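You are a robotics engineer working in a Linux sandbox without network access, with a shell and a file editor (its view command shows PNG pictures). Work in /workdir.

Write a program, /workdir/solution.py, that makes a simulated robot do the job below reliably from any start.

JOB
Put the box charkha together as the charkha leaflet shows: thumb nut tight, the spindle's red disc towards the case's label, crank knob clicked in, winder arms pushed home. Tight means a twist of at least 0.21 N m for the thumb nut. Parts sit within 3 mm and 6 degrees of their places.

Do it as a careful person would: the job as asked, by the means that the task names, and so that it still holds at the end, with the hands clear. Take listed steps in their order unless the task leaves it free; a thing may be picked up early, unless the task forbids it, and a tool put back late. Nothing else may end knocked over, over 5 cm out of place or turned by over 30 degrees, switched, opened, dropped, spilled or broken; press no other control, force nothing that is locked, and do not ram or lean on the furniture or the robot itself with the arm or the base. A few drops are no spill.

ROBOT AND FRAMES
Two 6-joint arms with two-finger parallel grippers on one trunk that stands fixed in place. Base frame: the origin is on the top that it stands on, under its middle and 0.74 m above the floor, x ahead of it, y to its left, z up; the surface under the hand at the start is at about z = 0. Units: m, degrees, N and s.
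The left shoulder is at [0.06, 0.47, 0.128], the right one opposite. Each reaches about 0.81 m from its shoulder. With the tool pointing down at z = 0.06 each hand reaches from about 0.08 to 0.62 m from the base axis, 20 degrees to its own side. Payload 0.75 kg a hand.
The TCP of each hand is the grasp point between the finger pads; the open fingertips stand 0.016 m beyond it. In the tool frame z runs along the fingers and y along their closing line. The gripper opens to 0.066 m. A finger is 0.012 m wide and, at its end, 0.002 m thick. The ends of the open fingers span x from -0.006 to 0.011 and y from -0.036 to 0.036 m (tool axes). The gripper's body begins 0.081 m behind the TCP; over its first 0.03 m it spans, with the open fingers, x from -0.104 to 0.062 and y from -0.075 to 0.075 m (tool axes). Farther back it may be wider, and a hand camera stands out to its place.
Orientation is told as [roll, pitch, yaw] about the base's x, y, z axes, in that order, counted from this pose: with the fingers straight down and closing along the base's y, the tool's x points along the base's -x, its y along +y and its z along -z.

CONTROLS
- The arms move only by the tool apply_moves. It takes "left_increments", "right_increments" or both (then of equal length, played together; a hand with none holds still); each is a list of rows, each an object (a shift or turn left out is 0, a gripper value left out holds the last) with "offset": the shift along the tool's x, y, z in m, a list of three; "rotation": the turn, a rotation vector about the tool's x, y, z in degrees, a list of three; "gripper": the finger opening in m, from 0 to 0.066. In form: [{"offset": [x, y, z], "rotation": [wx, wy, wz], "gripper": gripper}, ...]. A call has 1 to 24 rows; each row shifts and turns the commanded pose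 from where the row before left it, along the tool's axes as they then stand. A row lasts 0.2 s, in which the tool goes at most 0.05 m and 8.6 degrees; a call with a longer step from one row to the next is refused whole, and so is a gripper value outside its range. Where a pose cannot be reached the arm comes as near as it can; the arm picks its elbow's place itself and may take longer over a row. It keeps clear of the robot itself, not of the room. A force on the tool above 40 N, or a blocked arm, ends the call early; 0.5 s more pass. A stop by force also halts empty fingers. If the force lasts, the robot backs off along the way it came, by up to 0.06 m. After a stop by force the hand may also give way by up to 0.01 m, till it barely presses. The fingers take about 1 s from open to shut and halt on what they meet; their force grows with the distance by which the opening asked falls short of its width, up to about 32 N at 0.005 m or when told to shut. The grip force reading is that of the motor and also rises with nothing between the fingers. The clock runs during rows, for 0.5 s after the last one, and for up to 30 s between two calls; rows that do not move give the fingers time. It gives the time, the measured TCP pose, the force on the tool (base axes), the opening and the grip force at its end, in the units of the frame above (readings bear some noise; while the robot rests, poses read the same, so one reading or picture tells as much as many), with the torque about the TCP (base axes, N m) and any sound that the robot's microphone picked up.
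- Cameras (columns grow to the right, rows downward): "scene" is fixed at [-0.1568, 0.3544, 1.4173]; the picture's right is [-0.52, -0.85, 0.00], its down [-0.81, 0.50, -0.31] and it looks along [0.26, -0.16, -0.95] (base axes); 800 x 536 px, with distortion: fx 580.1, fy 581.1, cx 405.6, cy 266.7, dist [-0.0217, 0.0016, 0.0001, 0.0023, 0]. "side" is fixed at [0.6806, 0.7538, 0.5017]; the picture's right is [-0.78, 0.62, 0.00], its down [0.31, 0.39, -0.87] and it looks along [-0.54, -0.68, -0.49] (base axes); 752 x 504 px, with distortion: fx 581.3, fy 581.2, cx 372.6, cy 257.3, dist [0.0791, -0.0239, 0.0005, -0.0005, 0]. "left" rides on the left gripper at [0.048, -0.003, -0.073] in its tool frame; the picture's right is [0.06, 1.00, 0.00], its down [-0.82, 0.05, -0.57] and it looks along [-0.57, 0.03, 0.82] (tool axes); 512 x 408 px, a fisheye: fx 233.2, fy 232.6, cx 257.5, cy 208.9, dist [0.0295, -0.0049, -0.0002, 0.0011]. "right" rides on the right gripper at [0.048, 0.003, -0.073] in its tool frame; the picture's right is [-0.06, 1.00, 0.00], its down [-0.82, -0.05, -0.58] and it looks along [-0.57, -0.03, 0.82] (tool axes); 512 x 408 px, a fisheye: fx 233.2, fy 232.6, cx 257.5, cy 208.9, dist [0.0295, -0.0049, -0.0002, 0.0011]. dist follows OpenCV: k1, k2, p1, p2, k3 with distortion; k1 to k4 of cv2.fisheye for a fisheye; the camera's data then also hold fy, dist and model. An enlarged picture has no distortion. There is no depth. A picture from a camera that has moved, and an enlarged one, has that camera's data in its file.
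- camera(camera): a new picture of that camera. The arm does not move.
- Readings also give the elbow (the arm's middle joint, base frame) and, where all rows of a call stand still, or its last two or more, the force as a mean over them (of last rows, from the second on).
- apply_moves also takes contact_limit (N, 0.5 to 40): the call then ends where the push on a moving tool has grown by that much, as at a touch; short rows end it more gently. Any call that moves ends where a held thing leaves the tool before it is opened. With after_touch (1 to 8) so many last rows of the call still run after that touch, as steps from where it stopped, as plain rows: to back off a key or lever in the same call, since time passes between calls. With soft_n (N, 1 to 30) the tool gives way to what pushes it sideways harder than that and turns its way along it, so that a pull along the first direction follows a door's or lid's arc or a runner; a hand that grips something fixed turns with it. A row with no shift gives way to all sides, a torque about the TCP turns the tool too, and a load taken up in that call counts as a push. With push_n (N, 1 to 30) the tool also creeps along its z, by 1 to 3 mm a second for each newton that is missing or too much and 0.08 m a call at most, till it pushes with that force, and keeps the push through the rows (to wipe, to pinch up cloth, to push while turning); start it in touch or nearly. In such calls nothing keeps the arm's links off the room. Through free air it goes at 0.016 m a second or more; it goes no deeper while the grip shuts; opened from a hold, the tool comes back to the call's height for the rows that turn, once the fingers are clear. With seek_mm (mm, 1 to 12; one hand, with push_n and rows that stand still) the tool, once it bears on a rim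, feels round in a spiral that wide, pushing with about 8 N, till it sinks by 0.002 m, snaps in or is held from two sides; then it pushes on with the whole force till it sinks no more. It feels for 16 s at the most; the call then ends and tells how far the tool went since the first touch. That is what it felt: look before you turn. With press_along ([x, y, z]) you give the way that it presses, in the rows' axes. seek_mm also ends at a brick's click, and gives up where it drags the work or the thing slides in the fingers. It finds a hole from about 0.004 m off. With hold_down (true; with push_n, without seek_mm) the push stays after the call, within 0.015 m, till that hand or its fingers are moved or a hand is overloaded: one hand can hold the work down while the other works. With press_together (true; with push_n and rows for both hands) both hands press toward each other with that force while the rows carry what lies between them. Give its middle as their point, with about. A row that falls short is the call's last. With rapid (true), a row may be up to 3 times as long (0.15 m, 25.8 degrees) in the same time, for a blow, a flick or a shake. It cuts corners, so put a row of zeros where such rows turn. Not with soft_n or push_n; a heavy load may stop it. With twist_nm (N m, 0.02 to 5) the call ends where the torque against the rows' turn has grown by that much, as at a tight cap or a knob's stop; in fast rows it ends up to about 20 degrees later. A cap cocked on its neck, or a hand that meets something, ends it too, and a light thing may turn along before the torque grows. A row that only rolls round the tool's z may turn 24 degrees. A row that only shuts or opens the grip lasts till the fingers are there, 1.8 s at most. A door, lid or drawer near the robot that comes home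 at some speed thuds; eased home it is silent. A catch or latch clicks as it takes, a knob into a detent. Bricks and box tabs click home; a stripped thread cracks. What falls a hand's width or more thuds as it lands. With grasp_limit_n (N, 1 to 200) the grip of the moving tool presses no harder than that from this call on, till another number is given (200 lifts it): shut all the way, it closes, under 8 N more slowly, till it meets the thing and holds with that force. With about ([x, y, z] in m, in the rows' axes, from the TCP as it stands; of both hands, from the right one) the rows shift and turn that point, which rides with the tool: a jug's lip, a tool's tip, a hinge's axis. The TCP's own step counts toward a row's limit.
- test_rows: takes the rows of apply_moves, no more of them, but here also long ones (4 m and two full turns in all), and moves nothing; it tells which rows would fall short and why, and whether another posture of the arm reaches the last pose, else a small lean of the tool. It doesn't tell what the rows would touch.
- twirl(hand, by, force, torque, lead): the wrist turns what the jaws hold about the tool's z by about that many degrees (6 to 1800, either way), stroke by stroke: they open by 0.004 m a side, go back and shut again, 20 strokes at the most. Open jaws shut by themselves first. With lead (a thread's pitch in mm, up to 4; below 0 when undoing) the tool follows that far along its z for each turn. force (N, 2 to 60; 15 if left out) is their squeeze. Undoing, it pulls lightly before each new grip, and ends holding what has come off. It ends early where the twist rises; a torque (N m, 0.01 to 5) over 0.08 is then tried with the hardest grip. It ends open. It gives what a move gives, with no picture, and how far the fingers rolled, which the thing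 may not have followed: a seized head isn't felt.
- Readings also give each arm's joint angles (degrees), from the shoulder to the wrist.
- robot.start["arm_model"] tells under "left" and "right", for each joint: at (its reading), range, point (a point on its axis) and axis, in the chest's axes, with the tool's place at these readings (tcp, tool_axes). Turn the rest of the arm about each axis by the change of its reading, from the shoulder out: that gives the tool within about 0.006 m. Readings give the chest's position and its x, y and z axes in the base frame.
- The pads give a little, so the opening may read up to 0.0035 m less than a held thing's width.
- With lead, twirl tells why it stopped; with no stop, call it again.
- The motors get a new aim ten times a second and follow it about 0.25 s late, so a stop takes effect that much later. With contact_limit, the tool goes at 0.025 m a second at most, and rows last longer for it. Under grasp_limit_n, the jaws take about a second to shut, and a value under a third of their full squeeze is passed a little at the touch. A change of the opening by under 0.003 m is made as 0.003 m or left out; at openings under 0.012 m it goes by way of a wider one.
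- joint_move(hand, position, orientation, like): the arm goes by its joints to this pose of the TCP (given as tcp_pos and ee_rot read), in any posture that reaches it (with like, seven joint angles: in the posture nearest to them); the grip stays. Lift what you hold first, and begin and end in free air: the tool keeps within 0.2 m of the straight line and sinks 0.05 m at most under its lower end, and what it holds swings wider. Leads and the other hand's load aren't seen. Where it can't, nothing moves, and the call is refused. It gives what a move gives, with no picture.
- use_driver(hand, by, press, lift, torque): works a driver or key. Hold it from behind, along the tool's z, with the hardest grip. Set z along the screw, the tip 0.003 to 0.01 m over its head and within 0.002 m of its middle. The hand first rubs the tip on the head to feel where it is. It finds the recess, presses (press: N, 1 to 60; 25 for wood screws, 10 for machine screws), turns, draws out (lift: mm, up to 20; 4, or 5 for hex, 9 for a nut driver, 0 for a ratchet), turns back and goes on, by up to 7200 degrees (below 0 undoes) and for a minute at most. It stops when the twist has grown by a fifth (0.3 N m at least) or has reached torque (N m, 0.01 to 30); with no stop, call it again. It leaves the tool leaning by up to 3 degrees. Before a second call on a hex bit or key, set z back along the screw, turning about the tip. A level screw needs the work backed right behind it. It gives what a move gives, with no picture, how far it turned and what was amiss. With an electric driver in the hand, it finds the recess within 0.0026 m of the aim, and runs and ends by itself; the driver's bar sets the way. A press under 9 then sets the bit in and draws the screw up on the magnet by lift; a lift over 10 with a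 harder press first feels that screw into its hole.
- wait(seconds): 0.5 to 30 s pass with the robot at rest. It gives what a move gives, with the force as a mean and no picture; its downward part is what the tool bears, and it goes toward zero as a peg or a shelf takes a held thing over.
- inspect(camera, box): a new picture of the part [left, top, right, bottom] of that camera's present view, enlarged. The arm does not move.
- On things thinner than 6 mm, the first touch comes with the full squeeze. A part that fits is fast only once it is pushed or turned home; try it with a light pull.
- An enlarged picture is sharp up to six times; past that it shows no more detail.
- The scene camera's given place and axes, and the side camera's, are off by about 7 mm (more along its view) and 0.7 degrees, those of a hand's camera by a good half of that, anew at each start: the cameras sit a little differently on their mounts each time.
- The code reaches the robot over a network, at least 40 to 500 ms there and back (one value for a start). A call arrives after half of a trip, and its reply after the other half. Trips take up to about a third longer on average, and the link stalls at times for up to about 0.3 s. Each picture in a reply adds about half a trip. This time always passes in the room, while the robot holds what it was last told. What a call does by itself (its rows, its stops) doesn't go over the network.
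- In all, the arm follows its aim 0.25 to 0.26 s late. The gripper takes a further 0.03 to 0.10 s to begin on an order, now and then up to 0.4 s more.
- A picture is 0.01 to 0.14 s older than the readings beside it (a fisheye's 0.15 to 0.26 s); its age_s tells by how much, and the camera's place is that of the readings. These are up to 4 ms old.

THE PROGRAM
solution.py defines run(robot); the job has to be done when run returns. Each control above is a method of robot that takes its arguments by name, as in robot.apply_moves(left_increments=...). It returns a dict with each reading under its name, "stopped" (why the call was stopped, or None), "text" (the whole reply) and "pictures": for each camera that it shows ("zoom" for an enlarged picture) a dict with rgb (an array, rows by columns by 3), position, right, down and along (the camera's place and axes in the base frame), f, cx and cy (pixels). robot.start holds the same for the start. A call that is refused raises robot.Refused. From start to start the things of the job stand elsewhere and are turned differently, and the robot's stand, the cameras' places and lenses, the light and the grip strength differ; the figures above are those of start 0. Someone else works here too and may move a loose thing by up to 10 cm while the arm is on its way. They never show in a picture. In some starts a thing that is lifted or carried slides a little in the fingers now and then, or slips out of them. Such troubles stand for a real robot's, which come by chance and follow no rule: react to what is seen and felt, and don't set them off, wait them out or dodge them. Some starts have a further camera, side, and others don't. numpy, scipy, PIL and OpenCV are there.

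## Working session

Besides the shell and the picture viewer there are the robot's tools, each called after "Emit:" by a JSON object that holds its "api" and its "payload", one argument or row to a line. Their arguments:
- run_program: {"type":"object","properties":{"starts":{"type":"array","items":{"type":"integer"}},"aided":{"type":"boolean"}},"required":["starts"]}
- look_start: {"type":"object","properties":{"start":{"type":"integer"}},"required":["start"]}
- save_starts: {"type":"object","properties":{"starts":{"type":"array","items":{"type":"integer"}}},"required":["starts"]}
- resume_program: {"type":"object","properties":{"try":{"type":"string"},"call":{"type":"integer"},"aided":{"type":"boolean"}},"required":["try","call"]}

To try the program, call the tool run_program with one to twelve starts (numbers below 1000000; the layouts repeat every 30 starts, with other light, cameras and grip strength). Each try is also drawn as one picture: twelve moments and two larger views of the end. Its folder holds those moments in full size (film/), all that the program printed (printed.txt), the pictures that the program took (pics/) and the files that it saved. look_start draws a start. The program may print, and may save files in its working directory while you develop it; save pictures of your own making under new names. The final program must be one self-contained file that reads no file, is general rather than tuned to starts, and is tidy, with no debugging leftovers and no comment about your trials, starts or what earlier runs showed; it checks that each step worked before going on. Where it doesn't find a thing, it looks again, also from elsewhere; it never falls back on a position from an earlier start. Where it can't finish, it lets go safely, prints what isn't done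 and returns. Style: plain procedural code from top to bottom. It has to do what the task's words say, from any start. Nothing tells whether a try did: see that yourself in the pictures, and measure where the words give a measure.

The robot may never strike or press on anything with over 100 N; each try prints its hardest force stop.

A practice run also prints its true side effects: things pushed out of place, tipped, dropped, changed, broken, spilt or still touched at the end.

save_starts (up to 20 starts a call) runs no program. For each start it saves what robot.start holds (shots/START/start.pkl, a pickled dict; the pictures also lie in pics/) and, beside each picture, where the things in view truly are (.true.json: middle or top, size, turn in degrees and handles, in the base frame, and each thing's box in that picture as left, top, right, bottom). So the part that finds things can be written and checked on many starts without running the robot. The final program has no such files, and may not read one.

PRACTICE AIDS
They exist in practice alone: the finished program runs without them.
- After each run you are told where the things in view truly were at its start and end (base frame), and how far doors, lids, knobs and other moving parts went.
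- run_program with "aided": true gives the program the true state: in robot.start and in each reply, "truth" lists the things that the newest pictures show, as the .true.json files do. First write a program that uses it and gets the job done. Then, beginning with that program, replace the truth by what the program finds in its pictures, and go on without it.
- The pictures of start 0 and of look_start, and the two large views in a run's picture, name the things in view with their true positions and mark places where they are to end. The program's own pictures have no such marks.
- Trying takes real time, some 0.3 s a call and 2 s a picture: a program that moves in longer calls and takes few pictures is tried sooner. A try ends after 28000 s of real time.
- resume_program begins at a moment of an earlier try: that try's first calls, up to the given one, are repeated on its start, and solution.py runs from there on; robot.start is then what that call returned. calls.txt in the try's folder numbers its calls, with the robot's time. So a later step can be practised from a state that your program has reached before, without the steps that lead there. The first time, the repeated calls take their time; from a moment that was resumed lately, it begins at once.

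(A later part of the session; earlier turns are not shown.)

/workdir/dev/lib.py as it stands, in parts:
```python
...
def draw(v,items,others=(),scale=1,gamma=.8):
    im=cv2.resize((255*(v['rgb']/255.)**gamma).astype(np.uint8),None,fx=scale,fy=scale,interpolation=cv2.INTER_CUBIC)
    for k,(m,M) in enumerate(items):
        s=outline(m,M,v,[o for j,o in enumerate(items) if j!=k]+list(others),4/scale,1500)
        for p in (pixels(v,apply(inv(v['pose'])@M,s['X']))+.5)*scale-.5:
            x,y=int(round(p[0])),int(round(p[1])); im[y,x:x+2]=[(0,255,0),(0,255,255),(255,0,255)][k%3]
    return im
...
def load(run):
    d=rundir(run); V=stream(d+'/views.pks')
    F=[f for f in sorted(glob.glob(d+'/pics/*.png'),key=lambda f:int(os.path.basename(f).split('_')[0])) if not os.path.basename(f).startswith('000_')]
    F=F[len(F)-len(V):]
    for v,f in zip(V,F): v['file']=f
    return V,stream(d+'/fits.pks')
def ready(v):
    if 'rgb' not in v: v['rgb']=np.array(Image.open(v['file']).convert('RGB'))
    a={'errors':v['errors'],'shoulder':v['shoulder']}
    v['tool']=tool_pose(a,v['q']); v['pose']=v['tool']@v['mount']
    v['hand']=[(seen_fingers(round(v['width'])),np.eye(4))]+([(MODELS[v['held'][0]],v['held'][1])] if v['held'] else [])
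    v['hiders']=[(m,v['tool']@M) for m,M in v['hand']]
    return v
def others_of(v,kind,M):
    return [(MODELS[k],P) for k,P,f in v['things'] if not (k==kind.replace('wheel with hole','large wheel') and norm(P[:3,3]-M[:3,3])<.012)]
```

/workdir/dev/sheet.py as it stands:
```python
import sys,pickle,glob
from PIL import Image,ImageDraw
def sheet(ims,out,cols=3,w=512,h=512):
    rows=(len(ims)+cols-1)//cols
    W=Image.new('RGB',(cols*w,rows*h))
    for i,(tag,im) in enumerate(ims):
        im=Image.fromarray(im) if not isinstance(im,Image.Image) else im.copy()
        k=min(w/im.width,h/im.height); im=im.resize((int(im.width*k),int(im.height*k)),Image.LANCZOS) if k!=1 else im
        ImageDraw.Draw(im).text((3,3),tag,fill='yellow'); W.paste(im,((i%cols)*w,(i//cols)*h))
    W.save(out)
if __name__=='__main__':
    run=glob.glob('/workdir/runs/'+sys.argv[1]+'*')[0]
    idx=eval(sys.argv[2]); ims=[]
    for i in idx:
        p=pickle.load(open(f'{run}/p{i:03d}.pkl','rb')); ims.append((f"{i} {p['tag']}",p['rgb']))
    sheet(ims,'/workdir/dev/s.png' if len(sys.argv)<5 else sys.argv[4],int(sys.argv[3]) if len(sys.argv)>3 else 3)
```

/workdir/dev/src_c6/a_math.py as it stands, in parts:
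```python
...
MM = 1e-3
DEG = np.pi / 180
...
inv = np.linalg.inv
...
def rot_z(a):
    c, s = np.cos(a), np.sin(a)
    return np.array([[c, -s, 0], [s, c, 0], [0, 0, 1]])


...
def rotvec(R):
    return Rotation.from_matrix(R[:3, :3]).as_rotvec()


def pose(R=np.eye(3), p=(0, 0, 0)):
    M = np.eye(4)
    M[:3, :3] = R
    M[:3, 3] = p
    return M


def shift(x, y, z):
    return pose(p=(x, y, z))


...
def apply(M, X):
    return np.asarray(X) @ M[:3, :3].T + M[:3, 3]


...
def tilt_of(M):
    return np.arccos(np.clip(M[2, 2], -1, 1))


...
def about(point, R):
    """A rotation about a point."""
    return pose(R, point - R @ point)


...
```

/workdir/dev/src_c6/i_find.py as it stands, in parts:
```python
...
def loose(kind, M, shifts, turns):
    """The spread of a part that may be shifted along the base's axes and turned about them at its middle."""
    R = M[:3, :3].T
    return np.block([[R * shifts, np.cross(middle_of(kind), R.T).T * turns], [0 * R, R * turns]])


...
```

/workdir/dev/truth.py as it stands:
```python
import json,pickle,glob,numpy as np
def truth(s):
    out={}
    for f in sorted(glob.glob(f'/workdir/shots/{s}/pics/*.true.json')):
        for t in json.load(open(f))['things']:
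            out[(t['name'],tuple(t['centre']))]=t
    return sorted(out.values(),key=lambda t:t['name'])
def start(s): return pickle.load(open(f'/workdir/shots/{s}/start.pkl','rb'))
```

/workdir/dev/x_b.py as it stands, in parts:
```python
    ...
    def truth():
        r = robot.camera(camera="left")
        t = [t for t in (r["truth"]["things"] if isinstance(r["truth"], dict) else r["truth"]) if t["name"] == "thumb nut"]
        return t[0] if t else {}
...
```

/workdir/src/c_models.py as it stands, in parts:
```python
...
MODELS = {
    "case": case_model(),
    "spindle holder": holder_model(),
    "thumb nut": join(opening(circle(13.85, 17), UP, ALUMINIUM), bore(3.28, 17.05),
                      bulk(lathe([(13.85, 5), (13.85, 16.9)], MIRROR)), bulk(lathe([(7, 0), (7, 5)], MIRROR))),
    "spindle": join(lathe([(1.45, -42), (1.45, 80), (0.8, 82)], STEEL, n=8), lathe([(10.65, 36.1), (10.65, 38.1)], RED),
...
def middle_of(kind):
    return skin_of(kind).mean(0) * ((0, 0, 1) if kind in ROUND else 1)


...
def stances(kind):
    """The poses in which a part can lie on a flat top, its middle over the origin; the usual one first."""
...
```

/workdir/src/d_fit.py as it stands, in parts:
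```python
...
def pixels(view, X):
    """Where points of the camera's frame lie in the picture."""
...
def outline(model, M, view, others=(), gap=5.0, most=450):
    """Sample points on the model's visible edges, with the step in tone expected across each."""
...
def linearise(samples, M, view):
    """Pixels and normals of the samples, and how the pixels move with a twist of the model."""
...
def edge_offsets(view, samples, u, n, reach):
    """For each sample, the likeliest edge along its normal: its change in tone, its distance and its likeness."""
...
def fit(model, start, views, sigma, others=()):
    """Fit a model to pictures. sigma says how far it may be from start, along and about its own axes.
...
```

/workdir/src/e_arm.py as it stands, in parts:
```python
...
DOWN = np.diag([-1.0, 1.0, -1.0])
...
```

```bash
cd /workdir && cat src/n_* dev/hooks.py dev/x_full.py dev/lg.sh dev/ed.py
```

```text
# ---------------------------------------------------------------- the steps of the leaflet

NUT_AIM, NUT_ENOUGH, NUT_TIGHT = 0.31, 0.255, 0.21
STRAIGHT = np.eye(3)


def seats_for(kind):
    """Where the leaflet has the parts of a kind."""
    case = the("case")
    if kind == "spindle holder":
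        return [seat(case, STRAIGHT, (STUD_X - HOLDER_HOLE, 0, FLOOR), STUD_TOP - FLOOR, tip=(HOLDER_HOLE, 0, 0))]
    if kind == "thumb nut":
        return [seat(case, STRAIGHT, (STUD_X, 0, FLOOR + 12), STUD_TOP - FLOOR - 12)]
    if kind == "spindle":
        return [seat(the("spindle holder"), rot_x(np.pi / 2), (NOTCH_X, 0, 35.3), 17)]
    if kind == "brass bush":
        return [seat(case, STRAIGHT, (x, 0, FLOOR), top - FLOOR) for x, top in ((TALL_X, TALL_TOP), (SHORT_X, SHORT_TOP))]
    if kind == "small wheel":
        return [seat(case, STRAIGHT, (TALL_X, 0, FLOOR + 12), TALL_TOP - FLOOR - 12)]
    if kind == "large wheel":
        return [seat(case, rot_z(-50 * DEG), (SHORT_X, 0, FLOOR + 12), SHORT_TOP - FLOOR - 12, keep_turn=3)]
    if kind == "crank knob":
        return [seat(the("large wheel"), STRAIGHT, (CRANK_X, 0, DISC_TOP - 10), 10)]
    if kind == "winder hub":
        return [seat(case, STRAIGHT, (TALL_X, 0, FLOOR + 52), TALL_TOP - FLOOR - 52)]
    return [seat(the("winder hub"), R, R @ (51.7, 0, SOCKET_Z - 6), 17.3, R[:, 0], (-44, 0, 6))
            for R in (rot_z(k * np.pi / 2) for k in range(4))]


def free_seats(kind):
    taken = [t["seat"]["local"][:3, 3] for t in of_kind(kind) if t["fitted"]]
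    return [s for s in seats_for(kind) if all(norm(s["local"][:3, 3] - p) > 0.02 for p in taken)]


def look_for_hole():
    wheel = the("large wheel")
    middle, seen = wheel["pose"][:3, 3], False
    for arm, distance in ((arm, distance) for arm in nearest_arms(middle) for distance in (0.2, 0.26)):
        if look_at(arm, middle, distance):
            rest(arm)
            view = close_up(arm, "large wheel", wheel["pose"])
            score, M = fit_part(wheel, wheel["pose"], [view], (3, 3, 1), (0.3, 0.3, 0.1))
            if score > SURE:
                seen = True
                relocate(wheel, M)
                if find_hole(wheel, view):
                    return
            elif not wheel["fitted"]:
                break
    if not seen and not wheel["fitted"]:
        forget(wheel)
    if not seen or wheel["fitted"]:
        raise Trouble("the large wheel and its hole are not to be seen")


def begun(kind):
    """The nut or the knob, if it stands straight on its seat but is not fast yet."""
    for thing in of_kind(kind):
        if "seat" in thing and (kind == "thumb nut" or kind == "crank knob" and thing["tries"] < 2):
            off = inv(on_base(thing["seat"])["pose"]) @ thing["pose"]
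            if norm(off[:2, 3]) < 4 * MM and off[2, 3] < 9 * MM and tilt_of(off) < 6 * DEG:
                thing["tries"] += 1
                return thing


def fit_one(kind):
    """Fit one part of this kind, or go on with one that is begun, and see that it sits."""
    thing = begun(kind)
    if thing and kind == "crank knob":
        return check_seated(finish_knob(thing), thing)
    if thing:
        arm, M, s = take_nut_anew(thing)
    else:
        if kind in ("large wheel", "crank knob"):
            look_for_hole()
        arm = fetch(kind, free_seats(kind))
        mark("fetched " + kind)  #DBG
        thing = arm["held"]
        thing["snug"] = False
        M, s = slip_on(arm, free_seats(kind))
    drive_home = {"thumb nut": tighten if thing["snug"] else run_down, "crank knob": click_home, "winder arm": push_home}
    try:
        drive_home.get(kind, slide_home)(arm, M, s)
    except Trouble as trouble:
        report(trouble)
    let_go(arm)
    check_seated(arm, thing)
    mark("fitted " + kind)  #DBG


def report(trouble):
    print("Mishap:", trouble)
    note("TROUBLE", trouble); mark("trouble")  #DBG


def complete(kind):
    """Fit all parts of a kind, setting things right and trying again after a mishap."""
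    for _ in range(8 + 2 * KIT[kind]):
        if not free_seats(kind):
            return
        try:
            clear_hands()
            if the("case").get("doubted"):
                find_case_again()
            if kind in missing_kinds():
                hunt(kind)
            fit_one(kind)
        except Trouble as trouble:
            report(trouble)
    if free_seats(kind):
        raise Trouble("the %s cannot be fitted" % kind)


def all_still_sit():
    """Look once more at the parts that later steps could have shifted."""
    for kind in ("spindle", "crank knob", "winder arm"):
        middle = apply(the(kind)["seat"]["base"]["pose"], (0, 0, 30 * MM))
        for thing in of_kind(kind):
            try:
                for view in look_down(middle, 0.2):
                    check_seated(arms[view["arm"]], thing)
            except Trouble as trouble:
                report(trouble)
    return not any(free_seats(kind) for kind in ORDER)


def leave():
    """Put down what is held and take both hands out of the way."""
    for step in (clear_hands, clear_hands, *[lambda arm=arm: park(arm) for arm in arms.values() if not arm["parked"]]):
        try:
            step()
        except Trouble as trouble:
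            report(trouble)


ORDER = ["spindle holder", "thumb nut", "spindle", "brass bush", "small wheel", "large wheel", "crank knob",
         "winder hub", "winder arm"]


def run(robot):
    set_up_arms(robot)
    try:
        survey()
        mark("surveyed")  #DBG
        for _ in range(3):
            for kind in ORDER:
                complete(kind)
            if all_still_sit():
                break
    except Trouble as trouble:
        report(trouble)
    leave()
    left = [kind for kind in ORDER if sum(t["fitted"] for t in of_kind(kind)) < KIT[kind]]
    left += ["thumb nut tight" for nut in of_kind("thumb nut") if max(nut.get("twists", [0])) < NUT_TIGHT]
    print("Not done: " + ", ".join(left) if left else "The charkha is put together.")


# ---- development hooks
import pickle as _pk, time as _tm
_LOG = {"n": 0, "t0": _tm.time(), "views": [], "calls": 0}
def note(*a):
    with np.printoptions(precision=2, suppress=True, linewidth=200):
        t = " ".join(("%.2f" % x if isinstance(x, float) else str(x)) for x in a)
    open("log.txt", "a").write("[p%d %.0fs c%d] %s\n" % (_LOG["n"], _tm.time() - _LOG["t0"], _LOG["calls"], t))
def keep(view):
    view["n"] = _LOG["n"]; _LOG["n"] += 1
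    arm = arms[view["arm"]]
    rec = {k: v for k, v in view.items() if k != "rgb"} | dict(errors=arm["errors"].copy(), mount=arm["mount"].copy(), shoulder=arm["shoulder"],
        things=[(t["kind"], t["pose"].copy(), t["fitted"]) for t in things if not in_hand(t) and t["kind"] in MODELS], call=_LOG["calls"],
        held=arm["held"] and (arm["held"]["kind"], arm["held"]["grip"].copy()))
    _pk.dump(rec, open("views.pks", "ab"))
def record(tag, kind, start, M, score, views, spread):
    _pk.dump(dict(tag=tag, kind=kind, start=start, M=M, score=score, views=[v["n"] for v in views], spread=spread), open("fits.pks", "ab"))
def mark(name):
    _pk.dump(({n: {k: v for k, v in a.items() if k not in ("robot", "rays")} for n, a in arms.items()}, things), open("ck_%d.pkl" % _LOG["calls"], "wb"))
    note("MARK", name, "cpu %.0f" % _tm.process_time())
def restore(robot, path):
    A, T = _pk.load(open(path, "rb"))
    arms.clear(); arms.update(A); things[:] = T
    for a in arms.values():
        a["robot"] = robot; a["rays"] = pixel_rays(a["lens"])
    take_readings(robot.wait(seconds=0.5))
class Counting:
    def __init__(s, r): s._r = r; s.start = r.start; s.Refused = r.Refused
    def __getattr__(s, n):
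        f = getattr(s._r, n)
        def g(**k):
            _LOG["calls"] += 1
            try: r = f(**k)
            except Exception as e:
                open("replies.txt", "a").write("## %d %s REFUSED %s\n" % (_LOG["calls"], n, e)); raise
            if n not in ("camera", "inspect"):
                open("replies.txt", "a").write("## %d %s %s\n%s\n" % (_LOG["calls"], n, {a: (len(b) if "incre" in a else b) for a, b in k.items()}, r["text"]))
            _LOG["last"] = r
            return r
        return g
_run = run
_report = report
class _Cap(Exception): pass
def report(trouble):
    _report(trouble)
    _LOG["mishaps"] = _LOG.get("mishaps", 0) + 1
    t = _LOG["last"].get("time_s", 0)
    if _LOG["mishaps"] >= 7 or (t > 1500 and _LOG["mishaps"] >= 3): raise _Cap()
def run(robot):
    import traceback
    try: _run(Counting(robot))
    except _Cap: note("CAPPED"); print("capped")
    except Exception: note("CRASH", traceback.format_exc()); raise
    note("END", "cpu %.0f" % _tm.process_time())
#!/bin/bash
# lg.sh RUN from-pattern count [exclude]
awk -v p="$2" '$0 ~ p {f=1} f' /workdir/runs/$1/log.txt | grep -vE "${4:-settle|MARK}" | head -${3:-40} | sed 's/np.float64//g; s/ [0-9]*s c/ c/; s/  */ /g' | cut -c1-150
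def sub(f,a,b,n=1):
    f='/workdir/'+f if '/' in f else [x for x in __import__('glob').glob('/workdir/src/'+f+'*')][0]
    s=open(f).read(); assert a in s,(f,a); open(f,'w').write(s.replace(a,b) if n==0 else s.replace(a,b,n))
```

```bash
cd /workdir && cat dev/t_hole.py dev/t_look.py dev/lib.py; cp -r src dev/src_c7
```

```text
from lib import *
ims=[]
for run,ns in [(a.split(':')[0],eval(a.split(':')[1])) for a in sys.argv[1:]]:
  V,F=load(run)
  for n in ns:
    v=ready(V[n]); W=[P for k,P,f in V[n+1]['things'] if k=='large wheel'][0]
    im=cv2.resize(v['rgb'],None,fx=3,fy=3,interpolation=cv2.INTER_CUBIC)
    u=pixels(v,apply(inv(v['pose'])@W,circle(3.2,DISC_TOP,CRANK_X,0,24)*MM)); c=u.mean(0)*3
    K=v['tool']@v['held'][1]; ax=pixels(v,apply(inv(v['pose'])@K,np.array([[0,0,z] for z in np.arange(-8,10,1)])*MM))
    for p in (u+.5)*3-.5: cv2.circle(im,tuple(np.round(p).astype(int).tolist()),1,(0,255,0),-1)
    for p in (ax+.5)*3-.5: cv2.circle(im,tuple(np.round(p).astype(int).tolist()),1,(0,255,255),-1)
    x,y=c.astype(int); ims.append((run[-2:]+' %d'%n,im[max(0,y-200):y+200,max(0,x-200):x+200]))
    print(n,apply(inv(W),K[:3,3])/MM, rotvec(inv(W)@K)/DEG, tilt_of(W)/DEG)
sheet(ims,'s.png',min(4,len(ims)),400,400)
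from lib import *
def end_for_end(kind, M):
    return about(apply(M, middle_of(kind)) if kind == "crank knob" else M[:3, 3], rot_z(np.pi)) @ M
ims=[]
for d in sorted(glob.glob('/workdir/runs/026*')):
    run=os.path.basename(d); V,F=load(run)
    for f in F:
        if f['tag']=='look' and f['score']<0.8 and f['kind'] in ('winder arm','spindle holder','crank knob','spindle') and tilt_of(f['start'])<100*DEG:
            v=ready(V[f['views'][0]]); kind=f['kind']; o=others_of(v,kind,f['start'])
            def go(M,k=1): return fit(MODELS[kind],M,[v],loose(kind,M,np.array([3,3,1.5])*MM*k,np.array([.3,.3,3])*DEG),o)[:2]
            A,a=go(f['start']); B,b=go(end_for_end(kind,A)); A2,a2=go(A,.5); B2,b2=go(B,.5)
            print(run[-2:],v['n'],kind,'%.2f | %.2f %.2f  %.2f %.2f'%(f['score'],a,a2,b,b2))
            if max(a2,b2)<0.72 and f['score']>0.4: ims.append(('%s %d'%(run,v['n']),draw(v,[(MODELS[kind],A2 if a2>b2 else B2)],o)))
sheet(ims[:8],'s.png',4,450,450)
import glob,pickle,sys,json,time,os
exec(compile(''.join(open(f).read() for f in sorted(glob.glob('/workdir/src/*.py'))),'src','exec'))
from PIL import Image
from sheet import sheet
np.set_printoptions(precision=2,suppress=True,linewidth=200)
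def note(*a): print(*[('%.2f'%x if isinstance(x,float) else x) for x in a])
def keep(v): pass
def rundir(r): return glob.glob(f'/workdir/runs/{r}')[0]
def views_of(run,idx=None):
    d=rundir(run); V=pickle.load(open(d+'/views.pkl','rb'))
    F=[f for f in sorted(glob.glob(d+'/pics/*.png')) if not os.path.basename(f).startswith('000_')]
    F=F[len(F)-len(V):] if len(F)>len(V)+1 else F
    out=[]
    for k in (range(len(V)) if idx is None else idx):
        V[k]['rgb']=np.array(Image.open(F[k]).convert('RGB')); out.append(V[k])
    return out
def draw(v,items,others=(),scale=1,gamma=.8):
    im=cv2.resize((255*(v['rgb']/255.)**gamma).astype(np.uint8),None,fx=scale,fy=scale,interpolation=cv2.INTER_CUBIC)
    for k,(m,M) in enumerate(items):
        s=outline(m,M,v,[o for j,o in enumerate(items) if j!=k]+list(others),4/scale,1500)
        for p in (pixels(v,apply(inv(v['pose'])@M,s['X']))+.5)*scale-.5:
            x,y=int(round(p[0])),int(round(p[1])); im[y,x:x+2]=[(0,255,0),(0,255,255),(255,0,255)][k%3]
    return im
from truth import truth,start as start_of
def fake(run):
    V=views_of(run); arms.clear(); things.clear()
    for v in V:
        if v['arm'] not in arms and v.get('model')=='fisheye':
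            arms[v['arm']]={'name':v['arm'],'shoulder':v['shoulder'],'errors':v['errors'].copy(),'mount':v['mount'],'sightings':[],'held':None,'rays':pixel_rays(v),'q':v['q'],'trim':np.zeros(6),'width':66,'opening':66}
    for v in V:
        v.setdefault('hand',[(seen_fingers(round(v['width'])),np.eye(4))]); aimed(v)
    return V
CASE={1:(.3,.18),6:(.3,.08)}
def true_case(s):
    c=[t for t in truth(s%30) if 'case' in t['name']]
    return upright([*(c[0]['centre'][:2] if c else CASE[s%30]),0],-np.pi/2)
S13=[0,1,6,9,14,15,17,21,26,29]
def calibrated(s):
    V=fake(f'013_start{s}'); E,C=pickle.load(open('/workdir/dev/cal13.pkl','rb'))[s]
    for h,(e,m) in E.items(): arms[h]['errors']=e; arms[h]['mount']=m
    return [aimed(v) for v in V if v.get('model')=='fisheye' and v['width']>60],C
def true_things(s,C):
    K=C@inv(true_case(s)); out=[]
    for t in truth(s%30):
        if t['name'] not in MODELS or 'leaf' in t['name']: continue
        M=upright([*t['centre'][:2],0],t['yaw']*DEG)
        out.append((t['name'],K@M,t))
    return out

def stream(f):
    out=[]
    if os.path.exists(f):
        with open(f,'rb') as h:
            try:
                while True: out.append(pickle.load(h))
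            except Exception: pass
    return out
def record(*a): pass
def load(run):
    d=rundir(run); V=stream(d+'/views.pks')
    F=[f for f in sorted(glob.glob(d+'/pics/*.png'),key=lambda f:int(os.path.basename(f).split('_')[0])) if not os.path.basename(f).startswith('000_')]
    F=F[len(F)-len(V):]
    for v,f in zip(V,F): v['file']=f
    return V,stream(d+'/fits.pks')
def ready(v):
    if 'rgb' not in v: v['rgb']=np.array(Image.open(v['file']).convert('RGB'))
    a={'errors':v['errors'],'shoulder':v['shoulder']}
    v['tool']=tool_pose(a,v['q']); v['pose']=v['tool']@v['mount']
    v['hand']=[(seen_fingers(round(v['width'])),np.eye(4))]+([(MODELS[v['held'][0]],v['held'][1])] if v['held'] else [])
    v['hiders']=[(m,v['tool']@M) for m,M in v['hand']]
    return v
def others_of(v,kind,M):
    return [(MODELS[k],P) for k,P,f in v['things'] if not (k==kind.replace('wheel with hole','large wheel') and norm(P[:3,3]-M[:3,3])<.012)]
```

```bash
cd /workdir && python3 - <<'E'
import sys; sys.path.insert(0,'dev')
exec(open('src/a_math.py').read()+open('src/b_solids.py').read()+open('src/c_models.py').read())
for k in MODELS:
    if k in("case","mast","arm base"): continue
    print(k,[(round(np.degrees(tilt_of(M))), np.round(M[2,:3],2).tolist(), round(apply(M,middle_of(k))[2]*1000,1)) for M in stances(k)])
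E
```

```text
spindle holder [(0, [0.0, 0.0, 1.0], np.float64(12.8)), (147, [-0.54, 0.0, -0.84], np.float64(23.8)), (90, [0.0, 1.0, 0.0], np.float64(29.0)), (90, [0.0, -1.0, 0.0], np.float64(29.0)), (92, [1.0, 0.0, -0.03], np.float64(30.4))]
thumb nut [(0, [0.0, 0.0, 1.0], np.float64(10.0)), (180, [0.0, 0.0, -1.0], np.float64(7.0)), (36, [0.28, -0.52, 0.81], np.float64(12.2)), (90, [-0.77, 0.63, 0.0], np.float64(13.8))]
spindle [(86, [-0.55, 0.83, 0.07], np.float64(8.9)), (0, [0.0, 0.0, 1.0], np.float64(54.8)), (180, [0.0, 0.0, -1.0], np.float64(69.2))]
brass bush [(0, [0.0, 0.0, 1.0], np.float64(5.4)), (180, [0.0, 0.0, -1.0], np.float64(6.7)), (90, [1.0, -0.1, 0.0], np.float64(9.0))]
small wheel [(0, [0.0, 0.0, 1.0], np.float64(19.8)), (180, [0.0, 0.0, -1.0], np.float64(20.2)), (90, [-0.48, 0.88, 0.0], np.float64(44.0))]
large wheel [(0, [0.0, 0.0, 1.0], np.float64(7.3)), (180, [0.0, 0.0, -1.0], np.float64(24.7)), (90, [-1.0, 0.06, 0.0], np.float64(66.0))]
crank knob [(86, [-0.99, 0.16, 0.06], np.float64(8.7)), (180, [0.0, 0.0, -1.0], np.float64(17.1)), (0, [0.0, 0.0, 1.0], np.float64(23.9))]
winder hub [(0, [0.0, 0.0, 1.0], np.float64(26.0)), (180, [0.0, 0.0, -1.0], np.float64(16.0)), (90, [0.0, -1.0, 0.0], np.float64(25.0)), (90, [-1.0, 0.0, 0.0], np.float64(25.0)), (90, [1.0, 0.0, 0.0], np.float64(25.0)), (90, [0.0, 1.0, 0.0], np.float64(25.0)), (64, [0.0, -0.9, 0.45], np.float64(25.1)), (64, [-0.9, 0.0, 0.45], np.float64(25.1)), (64, [0.9, 0.0, 0.45], np.float64(25.1)), (64, [0.0, 0.9, 0.45], np.float64(25.1)), (45, [-0.45, -0.54, 0.71], np.float64(29.0)), (45, [0.45, -0.54, 0.71], np.float64(29.0)), (45, [-0.54, 0.45, 0.71], np.float64(29.0)), (45, [0.54, 0.45, 0.71], np.float64(29.0))]
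winder arm [(0, [0.0, 0.0, 1.0], np.float64(8.8)), (90, [0.0, -1.0, 0.0], np.float64(6.0)), (90, [0.0, 1.0, 0.0], np.float64(6.1)), (160, [0.34, 0.0, -0.94], np.float64(19.0)), (90, [-1.0, 0.0, 0.0], np.float64(37.9)), (90, [1.0, 0.0, 0.0], np.float64(50.3))]
spindle rest [(0, [0.0, 0.0, 1.0], np.float64(7.1)), (115, [-0.0, 0.91, -0.42], np.float64(16.4)), (115, [-0.0, -0.91, -0.42], np.float64(16.5)), (180, [0.0, 0.0, -1.0], np.float64(17.7)), (90, [0.0, 1.0, 0.0], np.float64(18.0)), (90, [0.0, -1.0, 0.0], np.float64(18.0)), (100, [-0.99, 0.0, -0.17], np.float64(31.6)), (100, [0.99, 0.0, -0.17], np.float64(31.6))]
knob block [(0, [0.0, 0.0, 1.0], np.float64(10.0)), (180, [0.0, 0.0, -1.0], np.float64(10.0)), (90, [0.0, 1.0, 0.0], np.float64(20.0)), (90, [0.0, -1.0, 0.0], np.float64(20.0)), (90, [-1.0, 0.0, 0.0], np.float64(30.0)), (90, [1.0, 0.0, 0.0], np.float64(30.0))]
```

```bash
cd /workdir && cat > dev/t_look2.py <<'E'
from lib import *
def end_for_end(kind, M):
    return about(apply(M, middle_of(kind)) if kind == "crank knob" else M[:3, 3], rot_z(np.pi)) @ M
ims=[]
for d in sorted(glob.glob('/workdir/runs/026*')):
    run=os.path.basename(d); V,F=load(run)
    for f in F:
        if f['tag']=='look' and f['score']<0.82 and f['kind'] in ('winder arm',) and tilt_of(f['start'])<100*DEG:
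            v=ready(V[f['views'][0]]); kind=f['kind']; o=others_of(v,kind,f['start'])
            def go(M,k=1): return fit(MODELS[kind],M,[v],loose(kind,M,np.array([3,3,1.5])*MM*k,np.array([.3,.3,3])*DEG),o)[:2]
            out=[]; M=f['start']; R=[]
            for k in range(4):
                M,a=go(M); R.append((a,M)); out.append('%.2f'%a); M=end_for_end(kind,M)
            out.append('|')
            for flip in (0,1):
              for dx in (-5,5):
                M0=f['start']@shift(dx*MM,0,0); M0=end_for_end(kind,M0) if flip else M0
                M,a=go(M0); R.append((a,M)); out.append('%.2f'%a)
            a,M=max(R,key=lambda r:r[0])
            print(run[-2:],v['n'],'%.2f'%f['score'],*out,(M-f['start'])[:3,3]/MM,'%.0f'%(rotvec(inv(f['start'])@M)[2]/DEG))
            if a<0.8: ims.append(('%s %d'%(run,v['n']),draw(v,[(MODELS[kind],M)],o)))
sheet(ims[:8],'s.png',4,450,450)
E
cd dev && time python3 t_look2.py
```

```text
41 206 0.69 0.69 0.63 0.69 0.63 | 0.57 0.67 0.60 0.61 [ 0.18  0.2  -3.47] -0
42 150 0.59 0.59 0.71 0.73 0.71 | 0.59 0.60 0.68 0.70 [ 0.56 -3.2   1.72] -1
42 181 0.61 0.61 0.74 0.61 0.75 | 0.61 0.61 0.72 0.73 [ 0.7  -0.53  1.97] 180
44 203 0.79 0.66 0.89 0.67 0.89 | 0.67 0.67 0.89 0.89 [ 1.23  1.31 -0.77] -180
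44 204 0.68 0.68 0.94 0.68 0.95 | 0.68 0.68 0.94 0.94 [ 0.97  1.34 -1.83] -180
48 176 0.76 0.76 0.69 0.78 0.69 | 0.79 0.76 0.67 0.67 [ 0.03 -0.01  0.26] 0
50 184 0.80 0.80 0.53 0.78 0.54 | 0.79 0.80 0.52 0.52 [ 0.   -0.16  0.08] 0
real	0m2.190s
user	0m3.641s
sys	0m0.092s
```

View /workdir/dev/s.png

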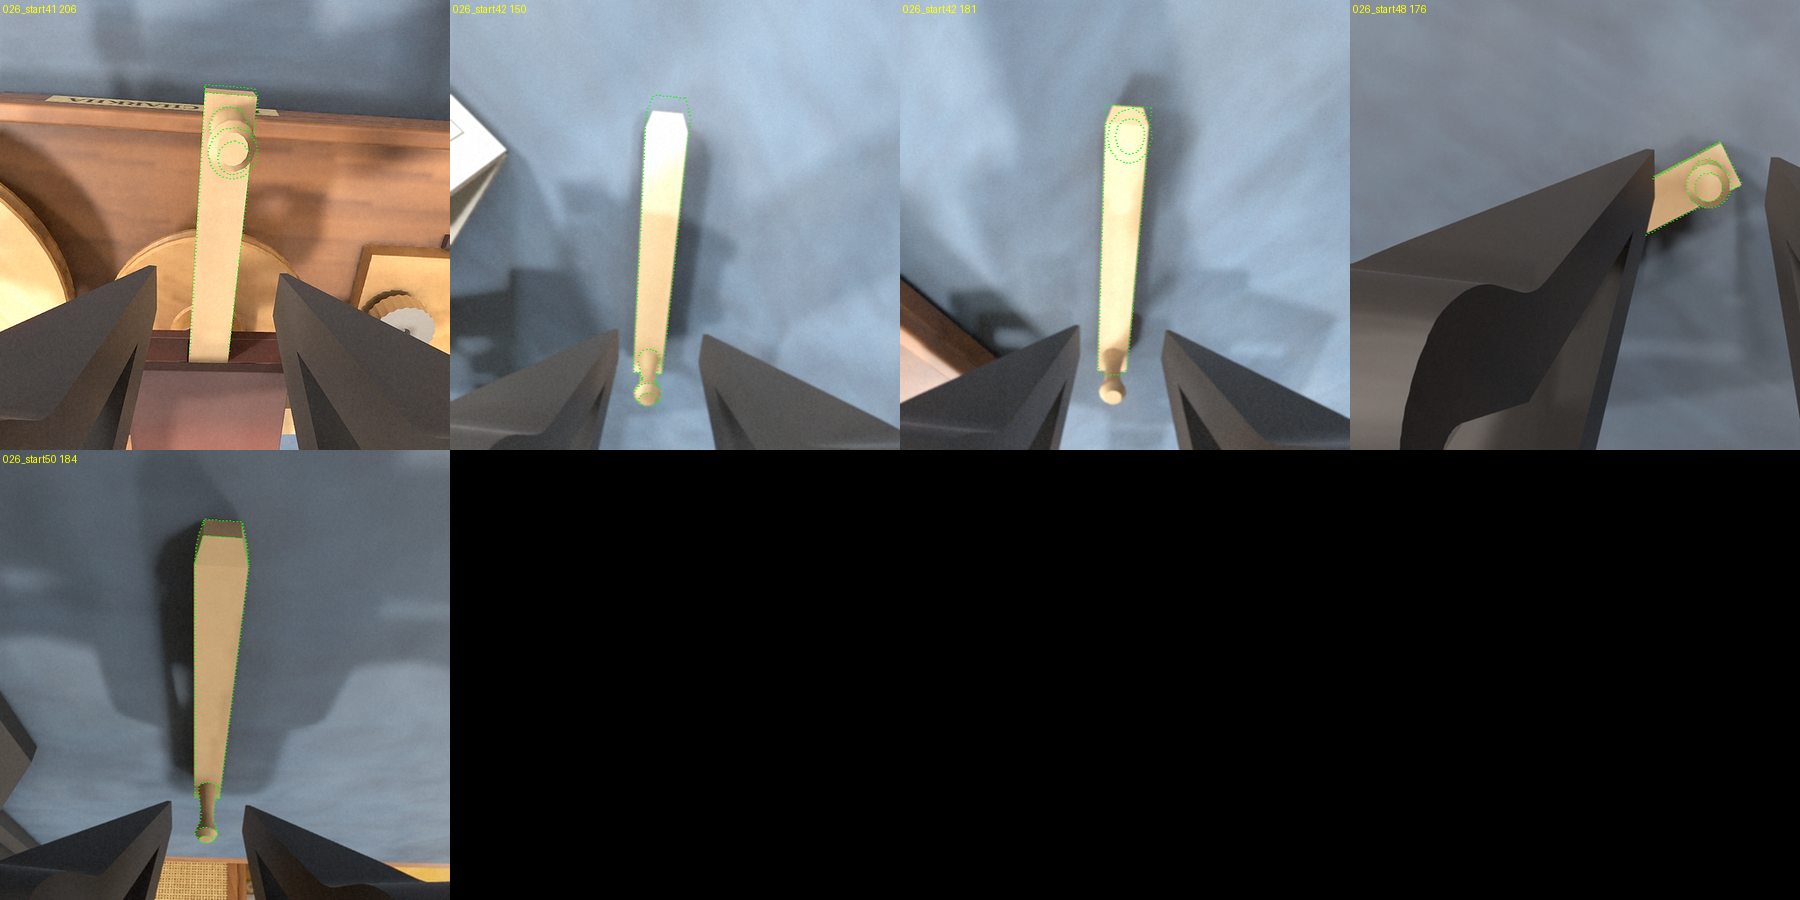

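```bash
cd /workdir/dev && cat > t.py <<'E'
from lib import *
print([(t['size']) for s in (0,12,14) for t in truth(s) if t['name']=='winder arm'][::4])
V,F=load('026_start42'); ims=[]
for f in F:
    if f['tag']=='look' and f['kind']=='winder arm':
        v=ready(V[f['views'][0]]); kind=f['kind']; o=others_of(v,kind,f['start'])
        print(v['n'],v['arm'],'%.2f'%f['score'],f['start'][:3,3],(f['M']-f['start'])[:3,3]/MM, 'tilt',tilt_of(v['tool']@pose(DOWN))/DEG)
        if v['n'] in(150,181):
          for sz,ln in ((1.5,.3),(4,.3),(1.5,2),(4,2)):
            M,a,_=fit(MODELS[kind],f['start'],[v],loose(kind,f['start'],np.array([3,3,sz])*MM,np.array([ln,ln,3])*DEG),o)
            print('   ',sz,ln,'%.2f'%a,(M-f['start'])[:3,3]/MM,rotvec(M@inv(f['start']))/DEG)
          ims.append((str(v['n']),draw(v,[(MODELS[kind],M)],o)))
sheet(ims,'s.png',2,700,700)
E
python3 t.py; grep -n "winder arm" ../runs/026_start42/log.txt | cut -c1-150 | head -30
```

```text
[[0.088, 0.012, 0.039], [0.088, 0.012, 0.039], [0.088, 0.012, 0.039]]
136 left 0.95 [0.24 0.4  0.  ] [ 0.91 -1.4  -1.12] tilt 7.618320891587898
150 left 0.59 [0.53 0.35 0.  ] [ 2.79 -1.41 -2.28] tilt 0.22264971322765412
    1.5 0.3 0.59 [ 2.79 -1.41 -2.28] [ 0.01 -0.02 -0.95]
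    4 0.3 0.60 [ 2.8  -1.4  -2.38] [ 0.02 -0.01 -0.95]
    1.5 2 0.78 [ 0.69 -2.84  0.96] [ 1.12  0.15 -0.87]
    4 2 0.75 [ 0.08 -3.51  2.1 ] [ 1.14 -0.5  -0.93]
164 left 0.98 [0.15 0.26 0.  ] [ 1.19 -0.98 -0.  ] tilt 0.09545649781749214
181 left 0.61 [0.37 0.34 0.  ] [ 0.22 -0.37 -1.41] tilt 0.0596056761701233
    1.5 0.3 0.61 [ 0.22 -0.37 -1.41] [-0.05  0.04 -0.02]
    4 0.3 0.60 [ 0.24 -0.37 -1.48] [-0.06  0.03 -0.02]
    1.5 2 0.61 [ 0.2  -0.41 -1.49] [-0.23  0.07 -0.05]
    4 2 0.61 [ 0.21 -0.4  -1.52] [-0.2   0.08 -0.05]
14:[p28 154s c59] found winder arm 0.69 [0.24 0.4  0.  ] 0.00
15:[p28 154s c59] found winder arm 0.69 [0.53 0.35 0.  ] 0.00
16:[p28 154s c59] found winder arm 0.69 [0.15 0.26 0.  ] 0.01
18:[p28 158s c59] found winder arm 0.66 [0.37 0.34 0.  ] 0.00
272:[p136 1629s c598] plan winder arm 0.31 left goal width 12.20 depth 0.15 least 3.00 tilt 7.50
273:[p137 1639s c601]   look winder arm [np.float64(0.95), np.float64(0.46)] [ 0.91 -1.4  -1.12] [0.13 0.16 0.24]
278:[p138 1658s c609]   grip winder arm 0.88 [-0.07  0.67  0.16] [-0.15 -0.12  0.06] w 11.00
279:[p138 1658s c609] MARK fetched winder arm cpu 64
280:[p140 1673s c613]   grip winder arm 0.68 [ 0.04 -0.01 -0.06] [-0.12 -0.05 -0.01] w 11.00
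287:[p143 1702s c622]   grip winder arm 0.75 [-0.05  0.01  0.03] [-0.03 -0.04 -0.07] w 11.00
293:[p146 1729s c628]   grip winder arm 0.71 [ 0.05 -0.04  0.19] [-0.02 -0.23  0.62] w 11.00
300:[p150 1746s c635]   part winder arm 0.62 [-1.04 -0.24  0.02] [-0.36 -0.1   1.66]
301:[p150 1746s c635]   part winder arm 0.58 [-1.04 -1.76 -0.15] [-0.1  -0.8   1.74]
302:[p150 1746s c635]   part winder arm 0.54 [-1.46 -5.   -0.01] [1.47 0.03 1.8 ]
303:[p150 1746s c635]   part winder arm 0.61 [-2.04 -4.24 -0.1 ] [0.   2.24 1.75]
304:[p150 1746s c635]   part winder arm 0.59 [-2.11 -3.49  0.  ] [-0.74  1.97  1.73]
305:[p150 1746s c635] SEATED winder arm 0.62 [-0.29  0.    0.02] [-0.11  0.36  0.52]
306:[p150 1746s c635] MARK fitted winder arm cpu 66
307:[p150 1749s c635] plan winder arm 0.18 left goal width 12.20 depth 0.15 least 3.00 tilt 0.00
308:[p151 1762s c639]   look winder arm [np.float64(0.59), np.float64(0.51)] [ 2.79 -1.41 -2.28] [ 0.01 -0.02 -0.95]
312:[p152 1781s c646]   grip winder arm 0.91 [-0.48 -1.41 -0.34] [-1.12  4.43 -0.52] w 11.00
313:[p152 1781s c646] MARK fetched winder arm cpu 69
314:[p154 1802s c651]   grip winder arm 0.81 [0.21 0.09 0.07] [ 0.07 -3.36  0.17] w 11.00
321:[p157 1825s c660]   grip winder arm 0.80 [-0.06 -0.    0.12] [0.06 0.01 0.07] w 11.00
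327:[p160 1849s c666]   grip winder arm 0.80 [-0.1   0.02 -0.01] [ 0.05  0.02 -0.  ] w 11.00
335:[p164 1870s c674]   part winder arm 0.62 [ 1.04  2.2  -0.09] [0.08 0.22 1.05]
336:[p164 1870s c674]   part winder arm 0.54 [1.06 1.39 0.12] [0.82 0.08 1.74]
337:[p164 1870s c674]   part winder arm 0.58 [1.02 0.99 0.16] [0.91 0.81 1.68]
338:[p164 1870s c674]   part winder arm 0.53 [1.14 0.32 0.31] [0.87 0.97 1.78]
339:[p164 1870s c674]   part winder arm 0.51 [1.35 1.27 0.32] [1.32 0.78 1.7 ]
```

View /workdir/dev/s.png

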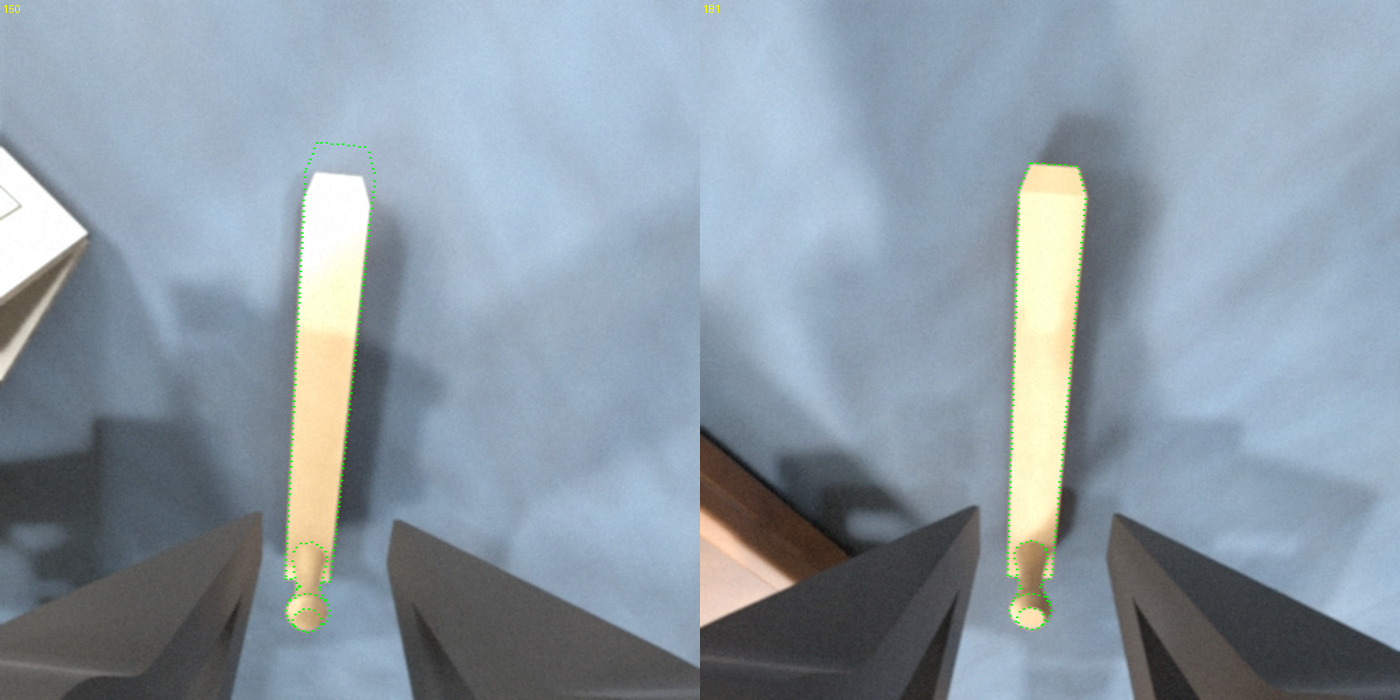

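```bash
cd /workdir/dev && cat > t.py <<'E'
from lib import *
V,F=load('026_start42'); ims=[]
for f in F:
    if f['tag']=='look' and f['views'][0] in (181,164):
        v=ready(V[f['views'][0]]); kind=f['kind']; M=f['M']
        print(v['rgb'].shape, v['f'])
        s=outline(MODELS[kind],M,v); u,n,J=linearise(s,M,v); ch,d,like=edge_offsets(v,s,u,n,6)
        for side in (-1,1):
            k=(np.abs(s['X'][:,1]-side*6.08*MM)<.1*MM)&(np.abs(s['X'][:,0])<.03)
            print(side,k.sum(),np.percentile(d[k]*np.sign(n[k,0]),[10,50,90]),np.median(like[k]),np.median(ch[k]*np.sign(n[k,:1]),0),np.median(s['step'][k]*np.sign(n[k,:1]),0))
        p=pixels(v,apply(inv(v['pose'])@M,np.array([[-10,-6.08,12.08],[-10,6.08,12.08]])*MM)); print(p)
        y=int(p[0,1])
        for x in p[:,0].astype(int): print(x,v['rgb'][y,x-7:x+8].T)
E
python3 t.py
```

```text
(512, 512, 3) 386.8
-1 41 [-1.54 -1.29 -0.89] 0.8353649679755704 [1.74 1.95 0.94] [0.33 0.85 0.41]
1 40 [0.9  0.97 1.09] 0.8437669885211407 [-1.69 -1.87 -0.9 ] [-0.33 -0.85 -0.41]
[[235.57 267.85]
 [277.61 270.28]]
235 [[ 79  77  74  71  70  70  88 142 197 226 236 233 234 233 236]
 [ 90  87  84  80  77  72  80 123 171 194 203 201 202 200 203]
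 [101  96  93  88  84  74  74 101 132 147 150 145 145 146 146]]
277 [[237 233 231 233 235 236 230 208 158 111  87  81  79  84  84]
 [198 194 194 196 198 200 196 178 139 103  88  88  86  92  94]
 [145 142 141 141 143 145 146 142 116  95  93  97  99 105 106]]
(512, 512, 3) 378.5
-1 41 [-0.34 -0.21 -0.1 ] 0.7480438662166475 [1.63 1.45 0.56] [0.33 0.85 0.41]
1 40 [2.21 2.39 2.56] 0.6688113435599591 [-2.15 -1.55 -0.55] [-0.33 -0.85 -0.41]
[[228.4  267.99]
 [269.81 270.37]]
228 [[117 112 113 113 114 111 108 127 180 234 255 255 255 254 253]
 [128 124 125 124 122 116 109 123 168 220 241 242 244 243 243]
 [140 136 137 135 133 128 115 116 147 182 191 188 188 187 186]]
269 [[255 255 253 255 255 255 255 255 234 183 119  81  72  70  67]
 [231 228 224 225 223 222 219 217 197 156 103  77  72  72  68]
 [171 166 161 162 163 162 161 161 150 122  85  70  74  78  74]]
```

```bash
cd /workdir/dev && cat t_re.py; cp ../src/d_fit.py /tmp/d_fit_old.py; time python3 t_re.py 026_start42 026_start41 026_start49 | tail -40
```

```text
# refit all recorded fits of a run with the present code and compare
from lib import *
import collections
D=collections.defaultdict(list)
for run in sys.argv[1:]:
    V,F=load(run); seen=collections.Counter()
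    for f in F:
        key=f['tag'],f['kind']; seen[key]+=1
        if seen[key]>3 or f['score']<0.5: continue
        vs=[ready(V[n]) for n in f['views']]
        if f['tag']=='grip':
            for v in vs: v['hiders']=v['hiders'][:1]
        M,sc,_=fit(MODELS[f['kind']],f['M'],vs,f['spread'],others_of(vs[0],f['kind'],f['start']))
        p=vs[0]['tool'][:3,3] if f['kind']=='case' else f['M'][:3,3]
        D[key].append(np.r_[sc-f['score'],(apply(M@inv(f['M']),p)-p)/MM])
for k in sorted(D):
    a=np.array(D[k]); print(k,len(a),a.mean(0),a.std(0))
('case', 'case') 9 [-0.    0.04  0.02 -0.  ] [0.   0.06 0.03 0.02]
('grip', 'brass bush') 9 [ 0.   -0.   -0.    0.01] [0.01 0.01 0.01 0.02]
('grip', 'crank knob') 9 [-0.01 -0.02 -0.02 -0.03] [0.02 0.05 0.04 0.22]
('grip', 'large wheel') 9 [-0.  0. -0. -0.] [0.   0.01 0.   0.01]
('grip', 'small wheel') 9 [-0.   -0.    0.   -0.02] [0.   0.01 0.01 0.04]
('grip', 'spindle') 9 [ 0.    0.04  0.01 -0.16] [0.01 0.15 0.03 0.19]
('grip', 'spindle holder') 9 [ 0.  0. -0. -0.] [0.   0.01 0.01 0.  ]
('grip', 'thumb nut') 9 [-0.    0.01 -0.02  0.01] [0.02 0.09 0.05 0.07]
('grip', 'winder arm') 9 [ 0.   -0.   -0.    0.02] [0.   0.02 0.01 0.06]
('grip', 'winder hub') 9 [ 0.   -0.    0.01 -0.  ] [0.01 0.02 0.03 0.  ]
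('look', 'brass bush') 6 [ 0.    0.04  0.01 -0.12] [0.01 0.05 0.02 0.19]
('look', 'crank knob') 7 [ 0.   -0.    0.   -0.04] [0.01 0.03 0.01 0.07]
('look', 'large wheel') 3 [-0.   -0.01  0.   -0.01] [0.   0.01 0.01 0.01]
('look', 'small wheel') 3 [ 0.    0.02  0.   -0.01] [0.   0.01 0.   0.02]
('look', 'spindle') 3 [ 0.01 -0.    0.02  0.06] [0.01 0.02 0.08 0.41]
('look', 'spindle holder') 3 [ 0.  0. -0. -0.] [0.   0.01 0.   0.  ]
('look', 'thumb nut') 9 [-0.    0.03  0.01 -0.23] [0.04 0.1  0.11 0.29]
('look', 'winder arm') 9 [ 0.    0.01  0.01 -0.03] [0.01 0.01 0.01 0.04]
('look', 'winder hub') 3 [-0.    0.01  0.   -0.01] [0.   0.02 0.02 0.  ]
('part', 'brass bush') 6 [ 0.01  0.01 -0.02 -0.05] [0.01 0.02 0.02 0.04]
('part', 'crank knob') 6 [-0.    0.06 -0.04  0.1 ] [0.01 0.1  0.09 0.1 ]
('part', 'large wheel') 9 [ 0.   -0.01  0.01 -0.05] [0.   0.02 0.02 0.06]
('part', 'small wheel') 3 [ 0.02 -0.   -0.14 -0.37] [0.02 0.02 0.25 0.45]
('part', 'spindle') 6 [-0.01  0.07  0.01 -0.12] [0.02 0.14 0.05 0.3 ]
('part', 'spindle holder') 9 [ 0.01  0.   -0.    0.01] [0.01 0.02 0.02 0.05]
('part', 'thumb nut') 6 [-0.    0.01 -0.01 -0.1 ] [0.02 0.06 0.06 0.19]
('part', 'winder arm') 9 [ 0.02 -0.05  0.19 -0.22] [0.04 0.23 0.67 0.17]
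('part', 'winder hub') 9 [ 0.   -0.    0.02 -0.  ] [0.01 0.04 0.04 0.05]
real	0m11.576s
user	0m22.180s
sys	0m0.304s
```

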